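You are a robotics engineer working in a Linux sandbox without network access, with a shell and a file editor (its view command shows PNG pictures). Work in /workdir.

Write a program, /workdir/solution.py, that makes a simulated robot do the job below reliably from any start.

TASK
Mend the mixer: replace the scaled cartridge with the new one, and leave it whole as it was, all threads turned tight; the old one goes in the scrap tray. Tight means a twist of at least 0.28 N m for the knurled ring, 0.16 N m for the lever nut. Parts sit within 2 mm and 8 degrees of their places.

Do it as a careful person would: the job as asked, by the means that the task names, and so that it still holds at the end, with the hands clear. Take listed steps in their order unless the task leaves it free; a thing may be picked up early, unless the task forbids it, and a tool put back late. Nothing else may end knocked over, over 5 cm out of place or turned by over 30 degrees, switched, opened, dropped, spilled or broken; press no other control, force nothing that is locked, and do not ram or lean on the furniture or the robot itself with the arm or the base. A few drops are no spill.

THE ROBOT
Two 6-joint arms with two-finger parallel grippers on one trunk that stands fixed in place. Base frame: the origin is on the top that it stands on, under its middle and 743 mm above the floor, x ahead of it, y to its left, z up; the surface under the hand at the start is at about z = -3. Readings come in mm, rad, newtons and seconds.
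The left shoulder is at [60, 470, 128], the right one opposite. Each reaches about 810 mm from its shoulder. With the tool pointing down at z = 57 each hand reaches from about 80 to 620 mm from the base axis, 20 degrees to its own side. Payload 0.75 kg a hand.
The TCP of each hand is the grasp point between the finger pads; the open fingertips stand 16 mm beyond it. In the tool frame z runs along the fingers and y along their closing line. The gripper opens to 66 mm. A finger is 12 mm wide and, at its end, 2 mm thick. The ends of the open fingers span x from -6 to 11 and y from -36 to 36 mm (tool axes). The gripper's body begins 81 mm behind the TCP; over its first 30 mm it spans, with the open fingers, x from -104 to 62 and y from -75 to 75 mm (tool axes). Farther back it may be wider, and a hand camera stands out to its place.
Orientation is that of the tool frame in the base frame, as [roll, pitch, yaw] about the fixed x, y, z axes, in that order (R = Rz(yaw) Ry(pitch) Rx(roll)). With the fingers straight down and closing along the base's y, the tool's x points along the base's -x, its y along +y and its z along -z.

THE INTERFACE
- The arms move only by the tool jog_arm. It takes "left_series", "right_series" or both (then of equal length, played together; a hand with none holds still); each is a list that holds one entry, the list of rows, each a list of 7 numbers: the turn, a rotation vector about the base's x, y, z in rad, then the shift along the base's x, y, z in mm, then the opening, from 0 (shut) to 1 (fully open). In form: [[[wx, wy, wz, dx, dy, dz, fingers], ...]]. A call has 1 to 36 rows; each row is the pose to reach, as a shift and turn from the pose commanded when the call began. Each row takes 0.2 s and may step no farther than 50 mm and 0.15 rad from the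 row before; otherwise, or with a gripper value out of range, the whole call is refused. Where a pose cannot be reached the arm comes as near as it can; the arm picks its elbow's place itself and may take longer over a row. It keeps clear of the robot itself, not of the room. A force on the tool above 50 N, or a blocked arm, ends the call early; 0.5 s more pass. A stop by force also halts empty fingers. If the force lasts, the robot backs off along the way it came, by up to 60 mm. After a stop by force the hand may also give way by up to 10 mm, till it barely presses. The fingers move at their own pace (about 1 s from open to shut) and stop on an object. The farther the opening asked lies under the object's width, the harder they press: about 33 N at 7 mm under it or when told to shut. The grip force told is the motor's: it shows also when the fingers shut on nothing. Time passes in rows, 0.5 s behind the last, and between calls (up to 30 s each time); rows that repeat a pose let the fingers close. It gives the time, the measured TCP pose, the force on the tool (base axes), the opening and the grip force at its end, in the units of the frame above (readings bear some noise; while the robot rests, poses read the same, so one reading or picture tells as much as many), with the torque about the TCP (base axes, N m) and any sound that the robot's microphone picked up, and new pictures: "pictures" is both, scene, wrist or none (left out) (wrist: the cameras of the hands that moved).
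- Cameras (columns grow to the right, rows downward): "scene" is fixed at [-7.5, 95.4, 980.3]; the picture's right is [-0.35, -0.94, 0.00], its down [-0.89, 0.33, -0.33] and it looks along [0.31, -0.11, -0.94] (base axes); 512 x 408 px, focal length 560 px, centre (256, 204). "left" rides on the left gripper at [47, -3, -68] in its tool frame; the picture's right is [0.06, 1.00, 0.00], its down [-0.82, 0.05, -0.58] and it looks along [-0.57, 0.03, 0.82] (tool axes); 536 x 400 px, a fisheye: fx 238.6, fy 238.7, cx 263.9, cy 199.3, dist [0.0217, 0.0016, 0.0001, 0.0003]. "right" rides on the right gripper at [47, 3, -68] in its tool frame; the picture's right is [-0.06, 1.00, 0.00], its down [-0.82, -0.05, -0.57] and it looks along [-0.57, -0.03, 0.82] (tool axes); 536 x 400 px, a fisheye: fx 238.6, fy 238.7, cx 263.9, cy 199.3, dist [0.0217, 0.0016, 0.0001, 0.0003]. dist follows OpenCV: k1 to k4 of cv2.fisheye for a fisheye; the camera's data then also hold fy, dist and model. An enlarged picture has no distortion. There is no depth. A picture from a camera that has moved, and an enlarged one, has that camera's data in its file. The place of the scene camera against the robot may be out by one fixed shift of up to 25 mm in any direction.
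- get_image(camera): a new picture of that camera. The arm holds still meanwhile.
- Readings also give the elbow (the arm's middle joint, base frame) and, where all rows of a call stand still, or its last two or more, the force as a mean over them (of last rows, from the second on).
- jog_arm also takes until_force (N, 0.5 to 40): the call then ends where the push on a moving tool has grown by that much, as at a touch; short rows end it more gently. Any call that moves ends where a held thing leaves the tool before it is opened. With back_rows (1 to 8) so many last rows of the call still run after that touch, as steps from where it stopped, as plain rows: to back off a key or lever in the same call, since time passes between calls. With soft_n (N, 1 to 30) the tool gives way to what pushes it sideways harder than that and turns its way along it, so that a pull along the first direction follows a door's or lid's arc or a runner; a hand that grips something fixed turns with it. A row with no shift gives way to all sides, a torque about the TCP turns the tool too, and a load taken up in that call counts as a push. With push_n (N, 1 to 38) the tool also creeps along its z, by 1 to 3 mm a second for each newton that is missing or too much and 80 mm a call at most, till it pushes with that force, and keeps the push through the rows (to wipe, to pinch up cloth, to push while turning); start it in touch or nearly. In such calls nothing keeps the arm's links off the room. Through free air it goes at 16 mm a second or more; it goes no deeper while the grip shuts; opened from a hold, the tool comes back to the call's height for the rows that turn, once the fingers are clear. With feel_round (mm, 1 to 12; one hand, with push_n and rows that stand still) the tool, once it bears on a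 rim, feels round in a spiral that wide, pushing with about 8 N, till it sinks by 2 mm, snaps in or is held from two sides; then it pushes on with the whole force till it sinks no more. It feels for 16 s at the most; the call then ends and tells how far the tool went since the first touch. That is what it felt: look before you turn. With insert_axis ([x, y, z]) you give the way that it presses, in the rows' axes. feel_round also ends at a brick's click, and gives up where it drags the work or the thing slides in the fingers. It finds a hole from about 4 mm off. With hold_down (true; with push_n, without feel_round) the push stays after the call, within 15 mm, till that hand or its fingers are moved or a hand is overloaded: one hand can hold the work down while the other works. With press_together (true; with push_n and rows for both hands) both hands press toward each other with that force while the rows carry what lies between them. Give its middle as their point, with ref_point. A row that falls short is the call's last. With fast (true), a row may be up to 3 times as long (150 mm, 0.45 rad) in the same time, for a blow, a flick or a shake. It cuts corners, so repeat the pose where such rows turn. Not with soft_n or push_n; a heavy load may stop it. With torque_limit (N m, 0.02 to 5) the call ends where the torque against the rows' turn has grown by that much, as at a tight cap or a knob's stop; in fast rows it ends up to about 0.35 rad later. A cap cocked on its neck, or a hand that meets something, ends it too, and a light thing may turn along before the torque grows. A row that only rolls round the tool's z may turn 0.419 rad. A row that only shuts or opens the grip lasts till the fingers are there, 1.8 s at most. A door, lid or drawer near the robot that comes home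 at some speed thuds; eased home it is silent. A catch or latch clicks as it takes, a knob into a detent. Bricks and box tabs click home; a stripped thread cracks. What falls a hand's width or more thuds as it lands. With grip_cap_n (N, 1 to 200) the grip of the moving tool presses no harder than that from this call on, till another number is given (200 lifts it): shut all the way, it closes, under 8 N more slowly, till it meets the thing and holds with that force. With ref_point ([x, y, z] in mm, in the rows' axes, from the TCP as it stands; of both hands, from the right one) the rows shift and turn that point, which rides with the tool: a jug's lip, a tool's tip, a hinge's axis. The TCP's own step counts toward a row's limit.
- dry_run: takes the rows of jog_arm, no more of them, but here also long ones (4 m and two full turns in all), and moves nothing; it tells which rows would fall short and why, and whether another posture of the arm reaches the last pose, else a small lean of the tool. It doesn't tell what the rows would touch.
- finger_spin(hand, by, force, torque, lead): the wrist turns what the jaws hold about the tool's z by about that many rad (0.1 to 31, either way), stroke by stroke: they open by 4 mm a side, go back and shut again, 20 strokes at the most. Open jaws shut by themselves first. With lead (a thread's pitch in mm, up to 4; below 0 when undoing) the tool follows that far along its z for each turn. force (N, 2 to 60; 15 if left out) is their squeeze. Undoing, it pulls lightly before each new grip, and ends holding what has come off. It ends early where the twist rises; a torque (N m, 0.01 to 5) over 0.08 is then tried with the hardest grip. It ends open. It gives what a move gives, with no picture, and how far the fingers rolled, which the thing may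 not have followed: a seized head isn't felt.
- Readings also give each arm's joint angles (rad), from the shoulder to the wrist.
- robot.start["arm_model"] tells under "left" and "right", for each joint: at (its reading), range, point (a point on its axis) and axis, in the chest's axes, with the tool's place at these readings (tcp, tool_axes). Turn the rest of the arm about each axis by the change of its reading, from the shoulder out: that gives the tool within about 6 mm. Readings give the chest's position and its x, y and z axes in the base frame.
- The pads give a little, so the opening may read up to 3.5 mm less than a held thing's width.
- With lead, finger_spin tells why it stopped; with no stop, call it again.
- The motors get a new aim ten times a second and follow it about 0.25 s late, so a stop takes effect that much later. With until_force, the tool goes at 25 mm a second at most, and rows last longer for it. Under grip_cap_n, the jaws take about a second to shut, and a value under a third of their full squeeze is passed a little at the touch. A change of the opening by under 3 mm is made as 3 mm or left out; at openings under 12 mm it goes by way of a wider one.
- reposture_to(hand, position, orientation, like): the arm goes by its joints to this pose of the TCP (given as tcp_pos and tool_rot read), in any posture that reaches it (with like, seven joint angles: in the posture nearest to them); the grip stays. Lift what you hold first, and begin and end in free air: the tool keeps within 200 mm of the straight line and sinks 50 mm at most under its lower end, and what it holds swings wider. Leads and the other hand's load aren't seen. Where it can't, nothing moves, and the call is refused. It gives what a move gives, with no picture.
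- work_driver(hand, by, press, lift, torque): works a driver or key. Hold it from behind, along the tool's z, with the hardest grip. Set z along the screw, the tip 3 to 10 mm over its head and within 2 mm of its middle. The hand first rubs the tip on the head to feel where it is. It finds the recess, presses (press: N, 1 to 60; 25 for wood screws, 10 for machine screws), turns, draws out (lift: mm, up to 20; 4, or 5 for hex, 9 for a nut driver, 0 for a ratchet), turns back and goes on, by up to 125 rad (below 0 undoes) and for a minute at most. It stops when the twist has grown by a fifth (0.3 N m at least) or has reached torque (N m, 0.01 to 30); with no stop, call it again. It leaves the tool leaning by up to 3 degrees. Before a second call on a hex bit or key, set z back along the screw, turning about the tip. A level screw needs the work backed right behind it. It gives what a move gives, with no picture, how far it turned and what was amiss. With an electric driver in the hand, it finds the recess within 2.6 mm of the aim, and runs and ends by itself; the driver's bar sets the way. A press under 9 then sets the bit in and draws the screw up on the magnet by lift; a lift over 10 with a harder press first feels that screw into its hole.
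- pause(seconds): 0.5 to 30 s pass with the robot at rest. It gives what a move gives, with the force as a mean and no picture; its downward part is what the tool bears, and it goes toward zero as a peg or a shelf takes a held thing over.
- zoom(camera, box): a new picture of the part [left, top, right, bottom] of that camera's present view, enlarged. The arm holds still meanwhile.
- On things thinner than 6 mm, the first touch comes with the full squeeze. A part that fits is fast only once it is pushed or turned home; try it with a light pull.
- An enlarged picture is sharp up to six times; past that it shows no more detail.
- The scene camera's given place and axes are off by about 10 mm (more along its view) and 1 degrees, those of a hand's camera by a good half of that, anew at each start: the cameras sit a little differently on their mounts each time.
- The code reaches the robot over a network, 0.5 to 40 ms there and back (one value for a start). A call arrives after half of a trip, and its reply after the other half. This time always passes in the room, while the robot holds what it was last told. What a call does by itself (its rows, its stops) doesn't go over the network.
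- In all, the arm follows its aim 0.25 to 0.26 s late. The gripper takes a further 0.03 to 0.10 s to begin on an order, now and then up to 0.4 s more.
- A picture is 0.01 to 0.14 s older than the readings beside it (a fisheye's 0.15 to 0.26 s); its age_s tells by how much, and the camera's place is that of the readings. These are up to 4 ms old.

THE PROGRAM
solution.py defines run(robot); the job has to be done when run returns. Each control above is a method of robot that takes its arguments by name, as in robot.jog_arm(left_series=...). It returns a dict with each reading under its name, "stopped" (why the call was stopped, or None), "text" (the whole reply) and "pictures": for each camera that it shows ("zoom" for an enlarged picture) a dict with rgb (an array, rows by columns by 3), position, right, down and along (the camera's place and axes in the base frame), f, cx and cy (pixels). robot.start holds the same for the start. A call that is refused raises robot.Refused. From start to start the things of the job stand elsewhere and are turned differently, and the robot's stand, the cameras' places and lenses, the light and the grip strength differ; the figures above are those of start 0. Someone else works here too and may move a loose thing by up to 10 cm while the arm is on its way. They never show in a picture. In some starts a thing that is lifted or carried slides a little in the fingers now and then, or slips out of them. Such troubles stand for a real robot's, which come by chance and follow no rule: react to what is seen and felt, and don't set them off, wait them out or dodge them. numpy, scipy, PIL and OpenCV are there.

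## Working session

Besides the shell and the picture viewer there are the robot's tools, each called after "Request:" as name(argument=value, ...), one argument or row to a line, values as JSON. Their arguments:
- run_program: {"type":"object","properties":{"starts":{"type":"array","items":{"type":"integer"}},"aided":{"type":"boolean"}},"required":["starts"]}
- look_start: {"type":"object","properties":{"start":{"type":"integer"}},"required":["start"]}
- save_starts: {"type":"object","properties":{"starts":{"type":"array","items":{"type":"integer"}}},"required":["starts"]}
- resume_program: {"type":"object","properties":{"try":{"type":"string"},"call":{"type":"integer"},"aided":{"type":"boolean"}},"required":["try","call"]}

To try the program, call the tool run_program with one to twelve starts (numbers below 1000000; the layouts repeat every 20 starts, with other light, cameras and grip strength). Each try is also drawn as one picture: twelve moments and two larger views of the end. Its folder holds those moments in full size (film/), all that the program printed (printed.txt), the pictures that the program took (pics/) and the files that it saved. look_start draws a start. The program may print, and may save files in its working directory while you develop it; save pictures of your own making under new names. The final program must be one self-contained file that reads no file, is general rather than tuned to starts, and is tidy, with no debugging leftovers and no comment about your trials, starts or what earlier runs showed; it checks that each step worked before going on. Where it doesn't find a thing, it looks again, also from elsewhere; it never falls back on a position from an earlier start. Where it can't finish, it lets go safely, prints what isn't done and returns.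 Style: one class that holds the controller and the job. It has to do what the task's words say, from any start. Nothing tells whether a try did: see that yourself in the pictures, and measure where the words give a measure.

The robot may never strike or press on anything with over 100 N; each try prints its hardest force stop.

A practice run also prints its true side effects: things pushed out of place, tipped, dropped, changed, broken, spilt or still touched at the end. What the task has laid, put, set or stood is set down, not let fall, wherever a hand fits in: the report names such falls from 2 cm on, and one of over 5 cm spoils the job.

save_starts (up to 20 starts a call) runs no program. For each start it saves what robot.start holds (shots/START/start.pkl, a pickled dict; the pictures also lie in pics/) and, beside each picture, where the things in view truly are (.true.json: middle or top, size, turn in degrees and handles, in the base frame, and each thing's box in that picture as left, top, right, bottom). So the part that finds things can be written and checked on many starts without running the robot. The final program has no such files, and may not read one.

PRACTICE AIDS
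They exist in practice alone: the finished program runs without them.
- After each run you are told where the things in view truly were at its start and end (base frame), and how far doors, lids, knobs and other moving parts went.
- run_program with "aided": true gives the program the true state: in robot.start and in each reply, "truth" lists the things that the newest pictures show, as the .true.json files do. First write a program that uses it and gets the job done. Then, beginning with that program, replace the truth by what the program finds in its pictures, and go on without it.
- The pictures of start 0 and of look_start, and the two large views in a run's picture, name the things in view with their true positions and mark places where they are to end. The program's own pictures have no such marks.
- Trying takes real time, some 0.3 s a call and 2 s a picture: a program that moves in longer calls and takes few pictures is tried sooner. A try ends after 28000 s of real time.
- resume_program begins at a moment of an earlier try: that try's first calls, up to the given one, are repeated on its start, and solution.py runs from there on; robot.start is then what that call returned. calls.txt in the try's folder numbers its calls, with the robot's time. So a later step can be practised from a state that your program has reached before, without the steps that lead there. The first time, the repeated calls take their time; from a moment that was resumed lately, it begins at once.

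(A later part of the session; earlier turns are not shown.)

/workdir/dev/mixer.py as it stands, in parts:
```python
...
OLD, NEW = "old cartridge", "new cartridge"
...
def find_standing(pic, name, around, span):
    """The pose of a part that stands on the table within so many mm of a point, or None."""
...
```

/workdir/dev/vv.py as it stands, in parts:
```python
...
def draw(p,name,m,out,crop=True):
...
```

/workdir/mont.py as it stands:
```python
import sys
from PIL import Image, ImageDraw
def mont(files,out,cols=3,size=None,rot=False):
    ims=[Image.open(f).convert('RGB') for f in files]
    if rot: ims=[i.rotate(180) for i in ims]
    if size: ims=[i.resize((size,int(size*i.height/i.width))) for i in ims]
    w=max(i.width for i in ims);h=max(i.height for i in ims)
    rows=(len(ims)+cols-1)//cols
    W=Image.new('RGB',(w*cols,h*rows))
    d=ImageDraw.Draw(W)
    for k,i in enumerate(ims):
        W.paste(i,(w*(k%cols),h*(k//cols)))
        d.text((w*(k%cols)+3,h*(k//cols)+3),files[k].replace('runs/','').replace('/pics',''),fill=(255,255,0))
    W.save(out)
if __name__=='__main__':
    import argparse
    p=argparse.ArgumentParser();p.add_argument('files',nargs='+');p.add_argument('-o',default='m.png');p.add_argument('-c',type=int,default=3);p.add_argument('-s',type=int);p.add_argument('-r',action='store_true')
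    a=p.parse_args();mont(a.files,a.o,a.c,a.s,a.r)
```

```bash
cd /workdir && cat src/d_job.py
```

```text
    # ------------------------------------------------------------ the table and what stands on it

    def lookouts(self, hand):
        """Poses from which a hand's camera sees all of the table that it reaches."""
        side = -1 if hand == "left" else 1
        return [pointing_down(self.shoulder(hand) + turn(Z * side * angle) @ X * reach + Z * 275, side * angle)
                for reach, angle in ((440, 1.25), (440, 0.65), (440, 0.05), (230, 1.05), (230, 0.2))]

    def survey(self):
        """Calibrate both arms, and find the mixer, the new cartridge, the tray and the bare table."""
        self.go_home("right")
        for hand in HANDS:
            self.calibrate_camera(hand)
        self.find_mixer()
        pics, spare = [], (None, SURE)
        for hand in HANDS:
            self.calibrate_arm(hand)
            for m in self.lookouts(hand):
                self.move(hand, m)
                pics.append(self.wide(hand))
                spare = max(spare, self.look_for(hand, NEW, m[:3, 3], 165), key=lambda found: found[1])
            self.go_home(hand)
        self.places = {name: self.seat(name) for name in PARTS if name != NEW}
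        self.places[NEW], self.tray = spare[0], spot_tray(pics)
        if self.places[NEW] is None or self.tray is None:
            raise Unfinished("the new cartridge or the scrap tray was not found")
        self.bare = np.any([cv2.morphologyEx(is_bare(top_view(pic, TABLE)).astype(np.uint8), cv2.MORPH_OPEN, np.ones((4, 4)))
                            for pic in pics], 0)
        self.map_clutter()

    def map_clutter(self):
        """Whatever else hides the table is taken to rise steeply from its border."""
        known = self.bare | (level_distance(TABLE, 0) < 80)
        for m, half in ((self.mixer, PLATE), (self.mixer @ pose(at=-74 * X), [50, 13]), (self.tray, TRAY)):
            known |= (abs(apply(inverse(m), TABLE)[..., :2]) < np.add(half[:2], 25)).all(-1)
        for m in self.places.values():
            known |= level_distance(TABLE, m[:3, 3]) < 35
        depth = cv2.distanceTransform((~known).astype(np.uint8), cv2.DIST_L2, 5)[::2, ::2] * CELL
        self.clutter = (TABLE[::2, ::2] + Z * np.minimum(1.6 * depth, 270)[..., None])[depth > CELL]

    def obstacles(self, but=None):
        return np.vstack([self.clutter, POST_HULL, apply(self.mixer, MIXER_HULL), apply(self.tray, rectangle(TRAY, TRAY[2]))]
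                         + [apply(m, hull(PARTS[name])) for name, m in self.places.items() if name != but])

    def seat(self, name):
        return raised(self.mixer, PARTS[name]["seat"])

    def ground(self, hand, at):
        """The point of the table, the plate or the tray's floor that lies under this one."""
        height = self.floor[hand]
        for m, half, above in ((self.mixer, PLATE, PLATE[2]), (self.tray, TRAY, TRAY_FLOOR)):
            if m is not None and (abs(apply(inverse(m), at)[:2]) < half[:2]).all():
                height += above
        return np.r_[at[:2], height]

    def look_for(self, hand, name, around, span):
        """The pose of a part that stands within so many mm of a point, and how well it was seen."""
        around = self.ground(hand, around)
        box = [around + shift + hull(PARTS[name]) @ turn(Z * k * np.pi / 2) for shift in grid(span, span) for k in range(4)]
        return find_standing(self.close_up(hand, np.vstack(box)), name, around, span)

    # ------------------------------------------------------------ getting about

    def carried(self, hand):
        """The outline of the held part's foot, in the tool's axes."""
        if hand in self.held:
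            name, m = self.held[hand]
            return apply(m, hull(PARTS[name]) * [1, 1, 0])

    def go_home(self, hand):
        home = pointing_down(self.shoulder(hand) + HOME)
        if self.clutter is None:
            self.move(hand, home)
        else:
            self.travel(hand, home)

    def travel(self, hand, goal):
        """Go up, across and down to a pose, over all that stands on the table."""
        start, obstacles = self.tool(hand), self.obstacles()
        ends = [np.r_[m[:3, 3] * [1, 1, 0], self.unwound(hand, m)] for m in (start, goal)]
        height = max(start[2, 3], goal[2, 3])
        for *at, yaw in np.linspace(*ends, 16):
            needed = overlap(obstacles[obstacles[:, 2] < 280], pointing_down(at, yaw), self.gap(hand), 16, self.carried(hand))
            height = max(height, min(needed, 250))
        for m, speed in ((start, 20), (goal, 28)):
            over = raised(m, min(height, self.ceiling(hand, m[:3, 3])) - m[2, 3])
            if abs(difference(over, self.tool(hand)) / [4, 4, 4, 0.04, 0.04, 0.04]).max() > 1:
                self.move(hand, over, speed)
                self.check_held(hand)
        if self.tool(hand)[2, 3] > goal[2, 3] + 4:
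            self.move(hand, goal, 20)
            self.check_held(hand)

    def descend(self, hand, goal, within=0.6):
        """From straight above, go down to a pose in free air."""
        if self.tool(hand)[2, 3] > goal[2, 3] + 4:
            self.settle(hand, raised(goal, self.tool(hand)[2, 3] - goal[2, 3]), 1.2, 4)
            self.move(hand, goal, 8)
        self.settle(hand, goal, within, 1.2)

    def press(self, hand, goal, force=6.0, wiggle=0.0):
        """Creep down to a pose, or till the tool stands still under this force; gives how far it is short."""
        load, stalls = 0.0, 0
        for k in range(60):
            before = self.tool(hand)[2, 3] - goal[2, 3]
            if before < 0 or stalls > 1:
                break
            self.move(hand, raised(goal, before - 2.5) @ upright((0, 0, 0), wiggle * (-1) ** k), load=load)
            progress = before + goal[2, 3] - self.tool(hand)[2, 3]
            stalls = stalls + 1 if load >= force and progress < 0.4 else 0
            load = np.clip(load + (2.5 - progress) * (1.3 + force / 40), 0, force)
        return self.tool(hand)[2, 3] - goal[2, 3]

    def relax(self, hand):
        self.move(hand, self.tool(hand), load=0)

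    def rise(self, hand, height):
        self.move(hand, raised(self.tool(hand), height), 10, load=0)

    # ------------------------------------------------------------ holding and carrying

    def grasp_pose(self, name, m, yaw, lean=0.0):
        """The tool's pose for gripping a part that stands at m."""
        tips = pointing_down(m[:3, 3] + Z * PARTS[name]["grip"], yaw)
        return tips @ pose(turn(Y * lean), -5 * Z) @ pose(at=(5 - TIP) * Z)

    def grip(self, hand, name, m):
        """Shut the fingers on a part at pose m; tells whether they hold it."""
        self.fingers(hand, 0)
        if abs(self.gap(hand) - PARTS[name]["width"]) > 3:
            self.fingers(hand, PARTS[name]["width"] + SPARE_GAP)
            return False
        held = inverse(self.tool(hand)) @ m
        held[1, 3] = 0
        self.held[hand] = name, held
        self.places.pop(name, None)
        return True

    def release(self, hand):
        """Let go of the held part where it rests."""
        name, held = self.held.pop(hand)
        self.relax(hand)
        m = self.tool(hand) @ held
        self.places[name] = upright(m[:3, 3], heading(m))
        self.fingers(hand, PARTS[name]["width"] + SPARE_GAP)

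    def check_held(self, hand):
        if hand in self.held and self.gap(hand) < PARTS[self.held[hand][0]]["width"] - 8:
            name, held = self.held.pop(hand)
            self.places[name] = upright(self.ground(hand, (self.tool(hand) @ held)[:3, 3]))
            raise Dropped(name)

    def look_at_held(self, hand):
        """See whether the part has slid in the fingers; tells whether it still sits well enough to be fitted."""
        self.check_held(hand)
        name, held = self.held[hand]
        shape = PARTS[name]
        box = np.vstack([circle(radius + 12, height, 8)[0] for radius, *heights in shape["solids"] for height in heights])
        seen, score = find_held(self.close_up(hand, apply(self.tool(hand) @ held, np.vstack([box, hull(shape) * 0.7]))), name, held)
        change = difference(seen, held)
        if score > 0.4 and (abs(change / [1.5, 9, 2.5, 9, 0.06, 9]) > 1).any():
            self.held[hand] = name, seen
        held = self.held[hand][1]
        return abs(held[0, 2]) < 0.06 and abs(held[0, 3]) < 2 and abs(held[2, 3] - TIP - shape["grip"]) < 3

    def best_grasp(self, hand, name, m):
        """The pose for gripping a part on the table that leaves the hand the most room."""
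        middle, obstacles = self.outward(hand, m[:3, 3]), self.obstacles(but=name)
        turns = sorted(np.arange(-2.5, 2.6, 0.25), key=abs)
        if name == "lever":
            turns = [t for t in wrap(heading(m) - middle + np.array([0, np.pi])) if abs(t) < 2.8]
        for margin, lean in ((20, 0), (12, 0), (7, 0), (7, 0.3), (7, -0.3), (3, 0), (3, 0.3), (3, -0.3), (0, 0)):
            for t in turns:
                grasp = self.grasp_pose(name, m, middle + t, lean)
                if overlap(obstacles, grasp, PARTS[name]["width"] + SPARE_GAP, margin) < 0:
                    return middle + t, lean
        raise Unfinished(f"there is no room to grip the {name}")

    def search(self, hand, name):
        """Find a part that is not where it was left: round that place first, then all over the table."""
        self.fingers(hand, OPENING)
        at = self.places[name][:3, 3]
        yaw = self.outward(hand, at)
        near = self.shoulder(hand) + turn(Z * yaw) @ X * np.clip(self.reach(hand, at), 200, 470)
        near = pointing_down([max(near[0], 170), near[1], 260], yaw)
        other = HANDS[hand == "left"]
        for eye, poses in ((hand, [near] + self.lookouts(hand)), (other, self.lookouts(other))):
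            for m in poses:
                self.travel(eye, m)
                found, score = self.look_for(eye, name, m[:3, 3], 165)
                if score > SURE:
                    self.places[name] = found
                    if eye == other:
                        self.go_home(other)
                    return
            self.go_home(eye)
        raise Unfinished(f"the {name} was not found")

    def pick(self, hand, name):
        """Take a part up from the table; tells whether that worked. If it has been moved, it is searched for."""
        shape, m = PARTS[name], self.places[name]
        m = upright(self.ground(hand, m[:3, 3]), heading(m))
        yaw, lean = self.best_grasp(hand, name, m)
        above = hull(shape)[:, 2].max() - shape["grip"] + 18
        self.fingers(hand, shape["width"] + SPARE_GAP)
        self.travel(hand, raised(self.grasp_pose(name, m, yaw, lean), above))
        for limit in (12, 4):
            seen, score = self.look_for(hand, name, m[:3, 3], 15)
            if score < SURE or level_distance(seen[:3, 3], m[:3, 3]) > limit or (
                    name == "lever" and abs(wrap(heading(seen) - heading(m))) > 0.15):
                self.rise(hand, above if limit == 4 else 0)
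                if score < SURE:
                    self.search(hand, name)
                else:
                    self.places[name] = seen
                return False
            self.places[name] = m = seen
            self.descend(hand, self.grasp_pose(name, m, yaw, lean))
        if not self.grip(hand, name, m):
            self.rise(hand, above)
            return False
        obstacles = self.obstacles()
        nearest = min(obstacles[obstacles[:, 2] > 40], key=lambda p: level_distance(p, m[:3, 3]))
        aside = max(shape["solids"][0][0] + 12 - level_distance(nearest, m[:3, 3]), 0)
        self.rise(hand, 12)
        self.move(hand, pose(at=unit((m[:3, 3] - nearest) * [1, 1, 0]) * aside) @ self.tool(hand))
        return True

    def spots(self, hand, purpose):
        """Points at which a part may be set down, the best first."""
        cells = TABLE[::3, ::3].reshape(-1, 3)
        reach = self.reach(hand, cells)
        if purpose == "tray":
            fit = (abs(apply(inverse(self.tray), cells)[:, :2]) < TRAY[:2] - 32).all(1) & (reach < FAR)
            cost = level_distance(cells, self.tray[:3, 3]) + 2 * np.maximum(reach - 480, 0)
        else:
            space = cv2.distanceTransform(self.bare.astype(np.uint8), cv2.DIST_L2, 5)[::3, ::3].ravel() * CELL
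            if purpose == "between":
                cost = reach = np.maximum(*(self.reach(h, cells) for h in HANDS))
            else:
                cost = level_distance(cells, self.mixer[:3, 3]) + np.maximum(abs(reach - 340) - 70, 0)
            fit = (space > 28) & (reach > 210) & (reach < FAR)
        return [self.ground(hand, at) for at in cells[fit][np.argsort(cost[fit])]]

    def plan_spot(self, hand, purpose):
        """The tool's pose for setting the held part down: in the tray, between the arms or aside. Or None."""
        (name, held), obstacles, spots = self.held[hand], self.obstacles(), self.spots(hand, purpose)
        shape, own = PARTS[name], heading(pose(DOWN) @ held)
        for margin in (28, 18, 9) if purpose == "aside" else (18, 9):
            for at in spots:
                if level_distance(obstacles, at).min() < shape["solids"][0][0] + margin + 15 * (purpose == "aside"):
                    continue
                for t in (0, 0.5, -0.5, 1, -1, 1.5, -1.5, 2, -2):
                    m = upright(at, self.outward(hand, at) + t + own) @ inverse(held)
                    if overlap(obstacles, m, shape["width"] + SPARE_GAP, margin, self.carried(hand)) < 0:
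                        return m

    def spot_is_as_known(self, hand, purpose, at):
        """Look whether the tray is still there, or the table still bare; what has changed is noted."""
        pic = self.wide(hand)
        if purpose == "tray":
            known, seen = self.tray, spot_tray([pic])
            self.tray = known if seen is None else seen
            return level_distance(self.tray[:3, 3], known[:3, 3]) < 9 and abs(wrap(heading(self.tray) - heading(known), np.pi)) < 0.15
        colours = top_view(pic, TABLE)
        taken = (level_distance(TABLE, at) < 32) & ~np.isnan(colours[..., 0]) & ~is_bare(colours)
        if taken.sum() > 12:
            self.bare &= ~taken
            self.map_clutter()
        return taken.sum() <= 12

    def set_down(self, hand, *purposes):
        """Stand the held part at a free spot, for the first of these purposes that has one; gives that purpose."""
        for _ in range(5):
            purpose, m = next(((p, m) for p in purposes if (m := self.plan_spot(hand, p)) is not None), (None, None))
            if m is None:
                break
            place = m @ self.held[hand][1]
            self.travel(hand, raised(m, 140 if purpose == "tray" else 100))
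            if not self.spot_is_as_known(hand, purpose, place[:3, 3]):
                continue
            self.move(hand, raised(m, 30), 16)
            self.look_at_held(hand)
            m = place @ inverse(self.held[hand][1])
            self.move(hand, raised(m, 9), 8)
            self.check_held(hand)
            short = self.press(hand, raised(m, -12), force=3)
            self.floor[hand] += 0.5 * np.clip(short - 12, -3, 3)
            above = hull(PARTS[self.held[hand][0]])[:, 2].max() - PARTS[self.held[hand][0]]["grip"] + 12
            self.release(hand)
            self.rise(hand, above)
            return purpose
        raise Unfinished(f"there is no free spot for the {self.held[hand][0]}")

    def fetch(self, name):
        """Get a part from the table into the left hand; the right hand brings it nearer if need be."""
        for _ in range(8):
            at = self.places[name][:3, 3]
            if self.reach("left", at) < FAR + 10:
                if self.pick("left", name):
                    return
            else:
                self.go_home("left")
                if self.pick("right", name):
                    self.set_down("right", "between")
                self.go_home("right")
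        raise Unfinished(f"the {name} could not be picked up")

    # ------------------------------------------------------------ work on the mixer

    def on_axis(self, height, yaw=None):
        """The left tool's pose with its fingertips on the mixer's axis, at this height above the table."""
        return pointing_down(self.mixer[:3, 3] + Z * (height + TIP), heading(self.mixer) if yaw is None else yaw)

    def tip_height(self):
        return self.tool("left")[2, 3] - TIP - self.mixer[2, 3]

    def feel_foot(self, name, force=3.0):
        """The height of the foot of the mixer's topmost part, felt by resting the fingertips on it."""
        gap, ledge = PARTS[name]["ledge"]
        top = PARTS[name]["seat"] + ledge
        if level_distance(self.tool("left")[:3, 3], self.mixer[:3, 3]) > 6:
            self.travel("left", self.on_axis(180))
        start = max(self.places[name][2, 3] - self.mixer[2, 3] + ledge, top) + 8
        self.move("left", self.on_axis(max(self.tip_height(), start + 6), heading(self.tool("left"))), 10, load=0)
        self.move("left", self.on_axis(self.tip_height()))
        self.fingers("left", gap)
        self.descend("left", self.on_axis(start), 1.0)
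        self.press("left", self.on_axis(top - 8), force)
        self.relax("left")
        foot = self.tip_height() - ledge
        self.rise("left", 8)
        return foot

    def grip_on_mixer(self, name, foot, yaw=None):
        """Grip the mixer's topmost part, whose foot is at this height."""
        goal = self.on_axis(max(foot + PARTS[name]["grip"], 111), yaw)
        self.fingers("left", PARTS[name]["width"] + SPARE_GAP)
        self.roll("left", self.unwound("left", goal) - self.unwound("left", self.tool("left")))
        self.descend("left", goal, 0.7)
        if not self.grip("left", name, raised(self.mixer, foot)):
            raise Unfinished(f"the {name} could not be gripped on the mixer")

    def unscrew(self, name, foot):
        """Undo a threaded part stroke by stroke, till a light pull lifts it."""
        lead = PARTS[name]["thread"][0] * STROKE / (2 * np.pi)
        start = self.outward("left", self.mixer[:3, 3]) - STROKE / 2
        for stroke in range(12):
            self.grip_on_mixer(name, min(foot + stroke * lead, PARTS[name]["seat"] + 4), start)
            gripped = self.tip_height()
            self.rise("left", 1.5)
            self.roll("left", STROKE, lead)
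            self.rise("left", 6)
            if self.tip_height() > gripped + 4.5 and self.gap("left") > PARTS[name]["width"] - 3:
                return
            self.release("left")
        raise Unfinished(f"the {name} does not come off its thread")

    def draw_out(self, name, foot):
        """Pull a cartridge out of its bore, twisting it where it sticks."""
        self.grip_on_mixer(name, foot)
        pull, twist, offset = 0.0, 0.0, self.tip_height() - foot
        for k in range(80):
            before = self.tip_height()
            if before - offset > 110:
                return
            self.move("left", self.on_axis(before + 3, heading(self.mixer) + twist), load=-pull)
            if self.gap("left") < PARTS[name]["width"] - 3:
                raise Unfinished(f"the fingers slip off the {name}")
            progress = self.tip_height() - before
            if pull >= 18 and progress < 1.5:
                twist = (-1) ** k * (0.3 if before - offset > CARTRIDGE["seat"] + 4 else 0.08)
            pull = np.clip(pull + 1.5 * (3 - progress), 0, 18)
        raise Unfinished(f"the {name} is stuck")

    def take_off(self, name, foot):
        """Take the mixer's topmost part off, and hold it above the mixer."""
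        if "thread" in PARTS[name]:
            self.unscrew(name, foot)
        elif PARTS[name] is CARTRIDGE:
            self.draw_out(name, foot)
        else:
            self.grip_on_mixer(name, foot)
        clear = 122 if PARTS[name] is CARTRIDGE else 168
        self.move("left", self.on_axis(clear + PARTS[name]["grip"], heading(self.tool("left"))), 8, load=0)
        self.check_held("left")

    def lower_onto(self, name):
        """Lower the held part onto the mixer, feeling round if it catches; tells whether it went in."""
        shape, held = PARTS[name], self.held["left"][1]
        middle, own = self.outward("left", self.mixer[:3, 3]), heading(pose(DOWN) @ held)
        if "thread" in shape:
            yaw = middle + STROKE / 2 + own
        else:
            yaw = middle + own + wrap(heading(self.mixer) - own - middle, 2 * np.pi if name == "lever" else np.pi)
        mouth = {NEW: 108, "ring": 121, "dome": 121}.get(name, 157)

        def tool_for(foot, shift=(0, 0), twist=0.0):
            return upright(self.mixer[:3, 3] + [*shift, foot], yaw + twist) @ inverse(self.held["left"][1])
        self.travel("left", tool_for(124 if name == NEW else 172))
        if not self.look_at_held("left"):
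            return False
        caught = 100 if name == NEW else shape["seat"] + (6.5 if "thread" in shape else 2.5)
        for k in range(9):
            shift = (turn(Z * 2.4 * k) @ X * 0.9 * np.sqrt(k))[:2]
            twist = 0.05 * (0, 1, -1)[k % 3] * (name == "lever")
            if k == 0:
                self.descend("left", tool_for(mouth + 6), 0.5)
            else:
                self.rise("left", 4)
                self.settle("left", tool_for((self.tool("left") @ held)[2, 3] - self.mixer[2, 3], shift, twist), 0.5, 1.5)
            self.check_held("left")
            goal = tool_for(shape["seat"] - 6, shift, twist)
            foot = shape["seat"] - 6 + self.press("left", goal, 6)
            if name == NEW and foot < 107:
                foot = shape["seat"] - 6 + self.press("left", goal, 30)
            if foot < caught:
                return True
        self.rise("left", (124 if name == NEW else 172) - foot)
        return False

    def twist(self):
        return self.now["left_torque"][2]

    def screw_on(self, name):
        """Turn the held part down its thread, stroke by stroke, and tighten it; tells whether it got tight."""
        pitch, turns, needed, aim, step = PARTS[name]["thread"]
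        start, turned, running = self.outward("left", self.mixer[:3, 3]) + STROKE / 2, 0.0, []
        for _ in range(12):
            self.move("left", self.on_axis(self.tip_height() - 1.5, start), load=3)
            left = STROKE
            while left > 0:
                angle = min(0.4 if turned < 2 * np.pi * turns else step, left + 0.01)
                self.roll("left", -angle, -angle * pitch / (2 * np.pi))
                left, turned = left - angle, turned + angle
                running.append(self.twist())
                drag = min(np.median(running), 0.12)
                if self.twist() > drag + 0.14:
                    reached = self.tighten(drag + aim) - drag
                    if reached > 0.14:
                        self.release("left")
                        return reached > needed + 0.03
            self.release("left")
            self.grip_on_mixer(name, PARTS[name]["seat"] + max(4 - turned * pitch / (2 * np.pi), 1), start)
        self.release("left")
        return False

    def tighten(self, twist):
        """Turn on in small steps till this twist is felt twice running or the pads slip; gives the twist reached."""
        felt = [self.twist()]
        for _ in range(16):
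            self.roll("left", -0.03 if felt[-1] < twist else -0.005)
            felt.append(self.twist())
            if min(felt[-2:]) > twist or max(felt[-2:]) < 0.1 or level_distance(self.tool("left")[:3, 3], self.mixer[:3, 3]) > 3.5:
                break
        return max(np.minimum(felt[1:], felt[:-1]))

    def push_home(self):
        """Press the new cartridge down, and turn it to and fro if it rides on its key; gives its foot's height."""
        foot = self.feel_foot(NEW, 30)
        for wiggle in (0.1, 0.25, 0.5):
            if foot < self.tops[OLD] + 0.9:
                break
            self.grip_on_mixer(NEW, foot)
            self.press("left", self.on_axis(self.tip_height() - foot + self.tops[OLD] + 0.7), 28, wiggle)
            self.release("left")
            foot = self.feel_foot(NEW, 30)
        return foot

    # ------------------------------------------------------------ the steps of the job

    def remove(self, name):
        self.tops[name] = self.feel_foot(name)
        try:
            self.take_off(name, self.tops[name])
            if name != OLD:
                self.set_down("left", "aside")
        except Dropped:
            self.search("left", name)

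    def scrap(self):
        """Take the old cartridge to the tray, by way of the table and the right hand if it is out of reach."""
        hand = "left"
        for _ in range(8):
            try:
                if hand in self.held or self.pick(hand, OLD):
                    if self.set_down(hand, "tray", "between") == "tray":
                        self.go_home("right")
                        return
                    self.go_home(hand)
                    hand = HANDS[hand == "left"]
            except Dropped:
                self.search(hand, OLD)
            if self.reach(hand, self.places[OLD][:3, 3]) > FAR + 10:
                self.go_home(hand)
                hand = HANDS[hand == "left"]
        raise Unfinished("the old cartridge could not be brought to the tray")

    def fit(self, name):
        """Put a part on the mixer, and feel that it sits as low as it should."""
        for _ in range(6):
            try:
                if "left" not in self.held:
                    self.fetch(name)
                if not self.lower_onto(name):
                    self.set_down("left", "aside")
                    continue
                if "thread" in PARTS[name]:
                    tight = self.screw_on(name)
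                else:
                    tight = True
                    self.release("left")
                foot = self.push_home() if name == NEW else self.feel_foot(name)
                if tight and foot < self.tops[OLD if name == NEW else name] + 1.2:
                    self.places[name] = self.seat(name)
                    return
                self.take_off(name, foot)
            except Dropped:
                self.go_home("right")
                self.search("left", name)
        raise Unfinished(f"the {name} could not be fitted")

    def steps(self):
        return ([("look over the table", self.survey)]
                + [(f"take off the {name}", partial(self.remove, name)) for name in ("nut", "lever", "dome", "ring", OLD)]
                + [("put the old cartridge in the tray", self.scrap)]
                + [(f"fit the {name}", partial(self.fit, name)) for name in (NEW, "ring", "dome", "lever", "nut")])
```

```bash
cd /workdir && cat dev/drive.py dev/vv.py dev/lay.py; sed -n 1,200p dev/harness.py
```

```text
"""Runs the job's steps with logging, pictures and checkpoints."""
from harness import *
import harness
def brief(v):
    if isinstance(v,np.ndarray): return f"{v[:3,3].round(1)}@{np.degrees(heading(v)):.0f}" if v.shape==(4,4) else str(v.round(1))
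    if isinstance(v,(tuple,list)): return '('+', '.join(brief(a) for a in v)+')'
    if isinstance(v,(float,np.floating)): return f'{v:.2f}'
    return str(v)
DEPTH=[0];PICS=[];TW=[]
def flush():
    if TW: log(' '*DEPTH[0]+'  rolls',' '.join(TW));TW.clear()
def traced(name,enter=False):
    f=getattr(MixerRepair,name)
    def g(self,*a,**k):
        flush()
        if enter: log(' '*DEPTH[0]+f'> {name}',*map(brief,a))
        DEPTH[0]+=1
        try: r=f(self,*a,**k)
        finally: DEPTH[0]-=1
        flush();h=a[0] if a and isinstance(a[0],str) and a[0] in HANDS else 'left';ex=''
        if name in('press','grip','release','tighten'): ex=rel(self,h)
        if name in('look_at_held','grip') and h in self.held: m=self.held[h][1];ex+=f' held {m[:3,3].round(1)} pitch {np.degrees(m[0,2]):.1f}'
        log(' '*DEPTH[0]+f'[{self.robot.n}] {name}',*map(brief,a),'->',brief(r),ex);return r
    return g
class Dev(MixerRepair):
    def with_pose(s,hand,pic):
        p=MixerRepair.with_pose(s,hand,pic);PICS.append(dict(n=s.robot.n,hand=hand,pic=p,mixer=s.mixer,truth=copy.deepcopy(s.robot.truth)));return p
    def roll(s,hand,angle,*a,**k):
        r=MixerRepair.roll(s,hand,angle,*a,**k)
        if hand in s.held: TW.append(('*' if abs(angle)>.3 else '')+f"{round(100*s.twist())}")
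        return r
    def move(s,hand,goal,speed=28.,load=None,**k):
        r=MixerRepair.move(s,hand,goal,speed,load,**k)
        if s.mixer is not None: print(s.robot.n,hand,load if load is None else round(load),rel(s,hand),file=MOVES,flush=True)
        return r
MOVES=open('moves.txt','w')
for n in 'look_for press grip release look_at_held best_grasp plan_spot spot_is_as_known feel_foot tighten'.split(): setattr(Dev,n,traced(n))
for n in 'search pick set_down unscrew draw_out lower_onto screw_on push_home'.split(): setattr(Dev,n,traced(n,True))
_fh=mixer.find_held
def fh(pic,name,held):
    m,sc=_fh(pic,name,held);log(' '*DEPTH[0]+f' seen {m[:3,3].round(1)} pitch {np.degrees(m[0,2]):.1f} dyaw {np.degrees(difference(m,held)[5]):.1f} score {sc:.2f}');return m,sc
mixer.find_held=fh
def drive(robot,cp=None,last=99,cls=Dev):
    t0=time.time()
    job=restore(robot,cp,cls) if cp else cls(Spy(robot))
    try:
        for k,(what,step) in enumerate(job.steps()):
            if k<job.__dict__.get('done',0) or k>last: continue
            log('#',k,what);step();job.done=k+1;checkpoint(job,str(k))
            if k==0:
                log('mixer',brief(job.mixer),'new',brief(job.places[NEW]),'tray',brief(job.tray),'offs',*[np.degrees(job.offset[h]).round(1) for h in HANDS],job.drift['right'].round(1))
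        job.go_home('left')
        print('done',{k:round(v,1) for k,v in job.tops.items()})
    except Exception as e:
        log(traceback.format_exc());print('FAILED',what,repr(e))
    finally:
        flush();pickle.dump(PICS,open('pics.pkl','wb'));pickle.dump(job.robot.hist,open('hist.pkl','wb'));log('real',round(time.time()-t0))
    return job
import sys;sys.path.insert(0,'/workdir/dev')
from mixer import *
import pickle,os,time
np.set_printoptions(precision=2,suppress=True,linewidth=200)
os.makedirs('/tmp/v',exist_ok=True);os.system('rm -f /tmp/v/*')
def shots(run):
    S=pickle.load(open(f'/workdir/runs/{run}/shots.pkl','rb'))
    for s in S:
        if 'tool' in s and 'tool' not in s['pic']: s['pic'].update(tool=s['tool'],gap=s.get('gap',66))
    return S
def draw(p,name,m,out,crop=True):
    im=p['rgb'][...,::-1].copy()
    if m is not None:
        u=project(p,apply(inverse(p['pose'])@m,part_edges(p,PARTS[name],m)[0]))
        lo=np.maximum(u.min(0)-20,0).astype(int);hi=np.minimum(u.max(0)+20,im.shape[1::-1]).astype(int)
        if not crop: lo=np.zeros(2,int);hi=np.array(im.shape[1::-1])
        k=480/max(hi-lo);im=cv2.resize(im[lo[1]:hi[1],lo[0]:hi[0]],None,fx=k,fy=k,interpolation=cv2.INTER_CUBIC)
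        for v in (u-lo)*k: cv2.circle(im,tuple(int(a*8) for a in v-.5),12,(0,0,255),-1,cv2.LINE_AA,3)
    cv2.imwrite(f'/tmp/v/{out}.png',im)
def heldstr(h): 
    return f"at {h[:3,3]} pitch {np.degrees(h[0,2]):.1f} roll {np.degrees(h[1,2]):.1f} yaw {np.degrees(heading(pose(DOWN)@h)):.1f}"
import json,pickle,numpy as np,cv2
def truth(i):
    T={}
    for c in ('scene','left','right'):
        for t in json.load(open(f'/workdir/shots/{i}/pics/000_{c}.true.json'))['things']:
            if 'centre' in t: T[t['name']]=t
            elif t['name'] not in T: T[t['name']]=dict(t,centre=t['top'])
    return T
if __name__=='__main__':
  ims=[]
  for i in range(20):
    T=truth(i)
    s=pickle.load(open(f'shots/{i}/start.pkl','rb'))
    print(i,*[f"{n[:5]} {[int(v) for v in T[n]['centre'][:2]]} {int(T[n]['yaw'])}" for n in('dome cover','new cartridge','scrap tray','leaflet')],np.round(s['left_tcp_pos']),np.round(s['right_tcp_pos']),np.round(s['left_tool_rot'],1),np.round(s['right_tool_rot'],1))
    im=np.full((300,380,3),255,np.uint8);k=.34
    P=lambda p:(int(190-p[1]*k),int(265-p[0]*k))
    def rect(c,sz,yaw,col):
        a=np.radians(yaw);R=np.array([[np.cos(a),-np.sin(a)],[np.sin(a),np.cos(a)]])
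        cv2.polylines(im,[np.array([P(np.array(c[:2])+R@[x*sz[0]/2,y*sz[1]/2]) for x,y in((1,1),(1,-1),(-1,-1),(-1,1))])],True,col)
    rect(T['dome cover']['centre'],(160,110),T['dome cover']['yaw'],(0,0,0));rect(T['mixer lever']['centre'],(30,113),T['mixer lever']['yaw'],(0,0,0))
    rect(T['scrap tray']['centre'],(160,120),T['scrap tray']['yaw'],(0,0,255));rect(T['leaflet']['centre'],(420,193),T['leaflet']['yaw'],(0,150,0))
    cv2.circle(im,P(T['new cartridge']['centre']),6,(255,0,0),-1);cv2.circle(im,P((0,0)),int(55*k),(90,90,90),-1)
    for y in(470,-470):
        for r in(250,470): cv2.circle(im,P((60,y)),int(r*k),(200,200,200))
    cv2.putText(im,str(i),(5,20),0,.6,(0,0,0));cv2.rectangle(im,(0,0),(379,299),0);ims.append(im)
  cv2.imwrite('m.png',np.vstack([np.hstack(ims[k:k+5]) for k in range(0,20,5)]))
"""Development wrapper: logs calls, keeps checkpoints and pictures."""
import sys,pickle,time,traceback,copy,os
import mixer
from mixer import *
np.set_printoptions(precision=2,suppress=True,linewidth=220)
LOG=open('log.txt','w')
def log(*a): print(*a,file=LOG,flush=True)
class Spy:
    def __init__(s,robot,n=0): s._r=robot;s.start=robot.start;s.Refused=robot.Refused;s.n=n;s.truth={};s.hist=[];s._t(robot.start)
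    def _t(s,r):
        for t in r.get('truth') or []:
            if 'centre' in t: s.truth[t['name']]=t
    def __getattr__(s,name):
        f=getattr(s._r,name)
        def g(**k):
            s.n+=1
            r=f(**k);s._t(r)
            s.hist.append((s.n,name,k,{a:b for a,b in r.items() if a!='pictures'}))
            if name not in('jog_arm','zoom','pause','get_image') or r.get('stopped') or any(o in k for o in('push_n','until_force','torque_limit','soft_n')):
                extra=[l for l in r['text'].split('\n') if not l.startswith(('left_','right_','chest','time_s','left joints','right joints','truth'))]
                log(f'  [{s.n}]',name,{a:b for a,b in k.items() if 'series' not in a},'stopped:',r.get('stopped'),'|',' / '.join(extra)[:400])
            return r
        return g
def state(job): return {k:copy.deepcopy(v) for k,v in job.__dict__.items() if k not in('robot','now') and not callable(v)}
def checkpoint(job,name):
    pickle.dump((job.robot.n,state(job),{a:b for a,b in job.now.items() if a!='pictures'}),open(f'cp_{name}.pkl','wb'));log('== checkpoint',name,'call',job.robot.n,'t',job.now['time_s'])
def restore(robot,path,cls=None):
    n,st,now=pickle.load(open(path,'rb'));cls=cls or MixerRepair
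    job=cls.__new__(cls);job.__dict__.update(st);job.robot=Spy(robot,n);job.now=robot.start if 'left_tcp_pos' in robot.start else now
    return job
def rel(job,h='left'):
    m=inverse(job.mixer)@job.tool(h);w=rotvec(m[:3,:3]@(turn(Z*heading(m))@DOWN).T)
    return f"tip {apply(m,Z*TIP).round(1)} tilt {np.degrees(w[:2]).round(1)} yaw {np.degrees(heading(m)):.1f} gap {job.gap(h)} grip {job.now[h+'_grip_force']} F {job.now[h+'_ft_force']} Tz {job.now[h+'_torque'][2]}"
SHOTS=[]
def keep(pic,tag,**k):
    SHOTS.append(dict(tag=tag,pic=pic,**k));pickle.dump(SHOTS,open('shots.pkl','wb'))
    cv2.imwrite(f's{len(SHOTS):02d}_{tag}.png',pic['rgb'][...,::-1])
def scene_zoom(job,P,tag,margin=4):
    sc=job.__dict__.get('scene') or job.robot.start['pictures']['scene']
    uv=project(sc,apply(inverse(given_pose(sc)),P));lo=uv.min(0)-margin;hi=uv.max(0)+margin
    keep(job.robot.zoom(camera='scene',box=[int(v) for v in(*np.maximum(lo,0),*np.minimum(hi,[512,408]))])['pictures']['zoom'],tag)
def tr(job,name):
    t=job.robot.truth.get(name)
    if not t: return f'{name}: -'
    c=apply(inverse(job.robot.W),t['centre']) if isinstance(job.robot.__dict__.get('W'),np.ndarray) else np.array(t['centre'])
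    return f"{name}: {c.round(0)} yaw {t['yaw']} tilt {t['tilt']} z {t['foot_top_z']} size {t['size']}"
class Lab:
    """Helpers for hand experiments in the mixer's frame."""
    def __init__(s,job,start,h='left'):
        s.job=job;s.h=h;job.scene=pickle.load(open(f'/workdir/shots/{start}/start.pkl','rb'))['pictures']['scene']
    def at(s,x,y,z,yaw=0): return s.job.mixer@pointing_down([x,y,z+TIP],yaw)
    def box(s,x,y,z0,z1,r=35): return apply(s.job.mixer,[[x+a,y+b,z] for a in(-r,r) for b in(-r,r) for z in(z0,z1)])
    def look(s,tag,x=0,y=0,z0=90,z1=200,r=35,scene=True):
        job,h=s.job,s.h;job.rest()
        keep(job.close_up(h,apply(job.tool(h),[[x,y,z] for x in(-30,30) for y in(-35,35) for z in(0,50)])),tag,tool=job.tool(h),mixer=job.mixer,gap=job.gap(h),truth=copy.deepcopy(job.robot.truth))
        if scene: scene_zoom(job,s.box(x,y,z0,z1,r),tag+'S')
    def down(s,x,y,z,yaw=0):
        job,h=s.job,s.h
        job.move(h,s.at(x,y,z+15,yaw));job.settle(h,s.at(x,y,z+8,yaw),1.5,2)
        job.move(h,s.at(x,y,z-1,yaw),speed=4);log('down',rel(job))

def truth_mixer(job):
    t=job.robot.truth['dome cover'];return upright([t['centre'][0],t['centre'][1],t['foot_top_z'][0]-108],np.radians(t['yaw']+90))
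def tipz(job,h='left'): return apply(inverse(job.mixer)@job.tool(h),Z*TIP)[2]
def unscrew(L,z,width,pitch,name):
    job,h,at=L.job,L.h,L.at
    job.move(h,at(0,0,z+25));job.roll(h,-3.5);job.fingers(h,width+14);job.settle(h,at(0,0,z+25,-3.5),1,3);job.move(h,at(0,0,z,-3.5),speed=8)
    for i in range(8):
        n=job.robot.n;ok=job.settle(h,at(0,0,z,-3.5),0.8,1.3);n=job.robot.n-n
        job.fingers(h,0,grip_cap_n=200);z0=tipz(job);log('grip',ok,n,rel(job),job.now['time_s'])
        job.move(h,pose(at=Z*1.5)@job.tool(h),load=0)
        a=job.roll(h,4.9,pitch*4.9/6.28);z1=tipz(job);log('turned',round(a,2),rel(job))
        job.move(h,pose(at=Z*6)@job.tool(h),load=0);log('pull',round(tipz(job)-z1,1),round(tipz(job)-z0,1),rel(job))
        if tipz(job)-z0>4.5: return True
        job.move(h,job.tool(h),load=0);job.fingers(h,width+12);job.roll(h,-a);z+=pitch*4.9/6.28
def fetch(L,x,y,z,g=66):
    job,h,at=L.job,L.h,L.at
    job.move(h,at(0,0,200));job.move(h,at(x,y,200));job.fingers(h,g);job.move(h,at(x,y,z+25));job.settle(h,at(x,y,z+25),1,3);job.move(h,at(x,y,z),speed=8);job.settle(h,at(x,y,z));job.fingers(h,0,grip_cap_n=200);log('grip',rel(job))
    job.move(h,at(x,y,200));job.move(h,at(0,0,200))
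def lower(L,x,y,zend,yaw=0,top=6,step=3):
    job,h,at=L.job,L.h,L.at;load=0;stuck=0
    for i in range(30):
        z=tipz(job);job.move(h,at(x,y,z-step,yaw),load=load);p=z-tipz(job);log('   dn',round(load),rel(job))
        stuck=stuck+1 if load>=top and p<.4 else 0;load=np.clip(load+1.0*(step-p),0,top)
        if tipz(job)<zend or stuck>1: break
```

```bash
cd /workdir && cat > /tmp/a.py <<'E'
import sys;sys.path.insert(0,'/workdir/dev')
from vv import *
P=pickle.load(open('runs/030_start0/pics.pkl','rb'))
print([(p['n'],p['hand'],p['pic']['rgb'].shape[:2],int(p['pic']['f'])) for p in P])
t=P[-1]['truth']['new cartridge'];print(t)
for p in P:
    if p['n'] in(51,92,107):
        pic=p['pic'];cv2.imwrite(f"/tmp/v/{p['n']}_a.png",pic['rgb'][...,::-1])
        m,s=find_standing(pic,NEW,np.r_[t['centre'][:2],-1.1],30);print(p['n'],m[:3,3],s)
        draw(pic,NEW,m,f"{p['n']}_b")
E
python3 /tmp/a.py && python3 mont.py /tmp/v/*.png -c 2 -s 520
```

```text
[(4, 'left', (536, 536), 633), (7, 'left', (536, 536), 409), (11, 'right', (536, 536), 619), (14, 'right', (536, 536), 399), (18, 'left', (400, 536), 238), (21, 'left', (536, 536), 510), (24, 'left', (536, 536), 634), (27, 'left', (536, 536), 607), (30, 'left', (536, 536), 599), (33, 'left', (536, 536), 545), (37, 'left', (536, 536), 548), (40, 'left', (536, 536), 565), (43, 'left', (536, 536), 518), (46, 'left', (536, 536), 594), (49, 'left', (400, 536), 238), (51, 'left', (536, 536), 214), (54, 'left', (400, 536), 238), (56, 'left', (536, 536), 160), (59, 'left', (400, 536), 238), (61, 'left', (536, 536), 250), (64, 'left', (400, 536), 238), (66, 'left', (536, 536), 199), (69, 'left', (400, 536), 238), (71, 'left', (536, 536), 245), (75, 'right', (536, 536), 605), (78, 'right', (536, 536), 626), (81, 'right', (536, 536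), 788), (84, 'right', (536, 536), 696), (87, 'right', (536, 536), 616), (90, 'right', (400, 536), 238), (92, 'right', (536, 536), 165), (95, 'right', (400, 536), 238), (97, 'right', (536, 536), 155), (100, 'right', (400, 536), 238), (102, 'right', (536, 536), 241), (105, 'right', (400, 536), 238), (107, 'right', (536, 536), 156), (110, 'right', (400, 536), 238), (112, 'right', (536, 536), 237)]
{'name': 'new cartridge', 'centre': [203.0, -136.0, 41.0], 'size': [35.0, 35.0, 87.0], 'yaw': -110.0, 'tilt': 0, 'foot_top_z': [-3.0, 84.0]}
51 [ 211.19 -117.59   -1.1 ] 0.4080570706029927
92 [ 208.73 -130.22   -1.1 ] 0.5708680966749213
107 [ 203.11 -139.58   -1.1 ] 0.4326547030951102
```

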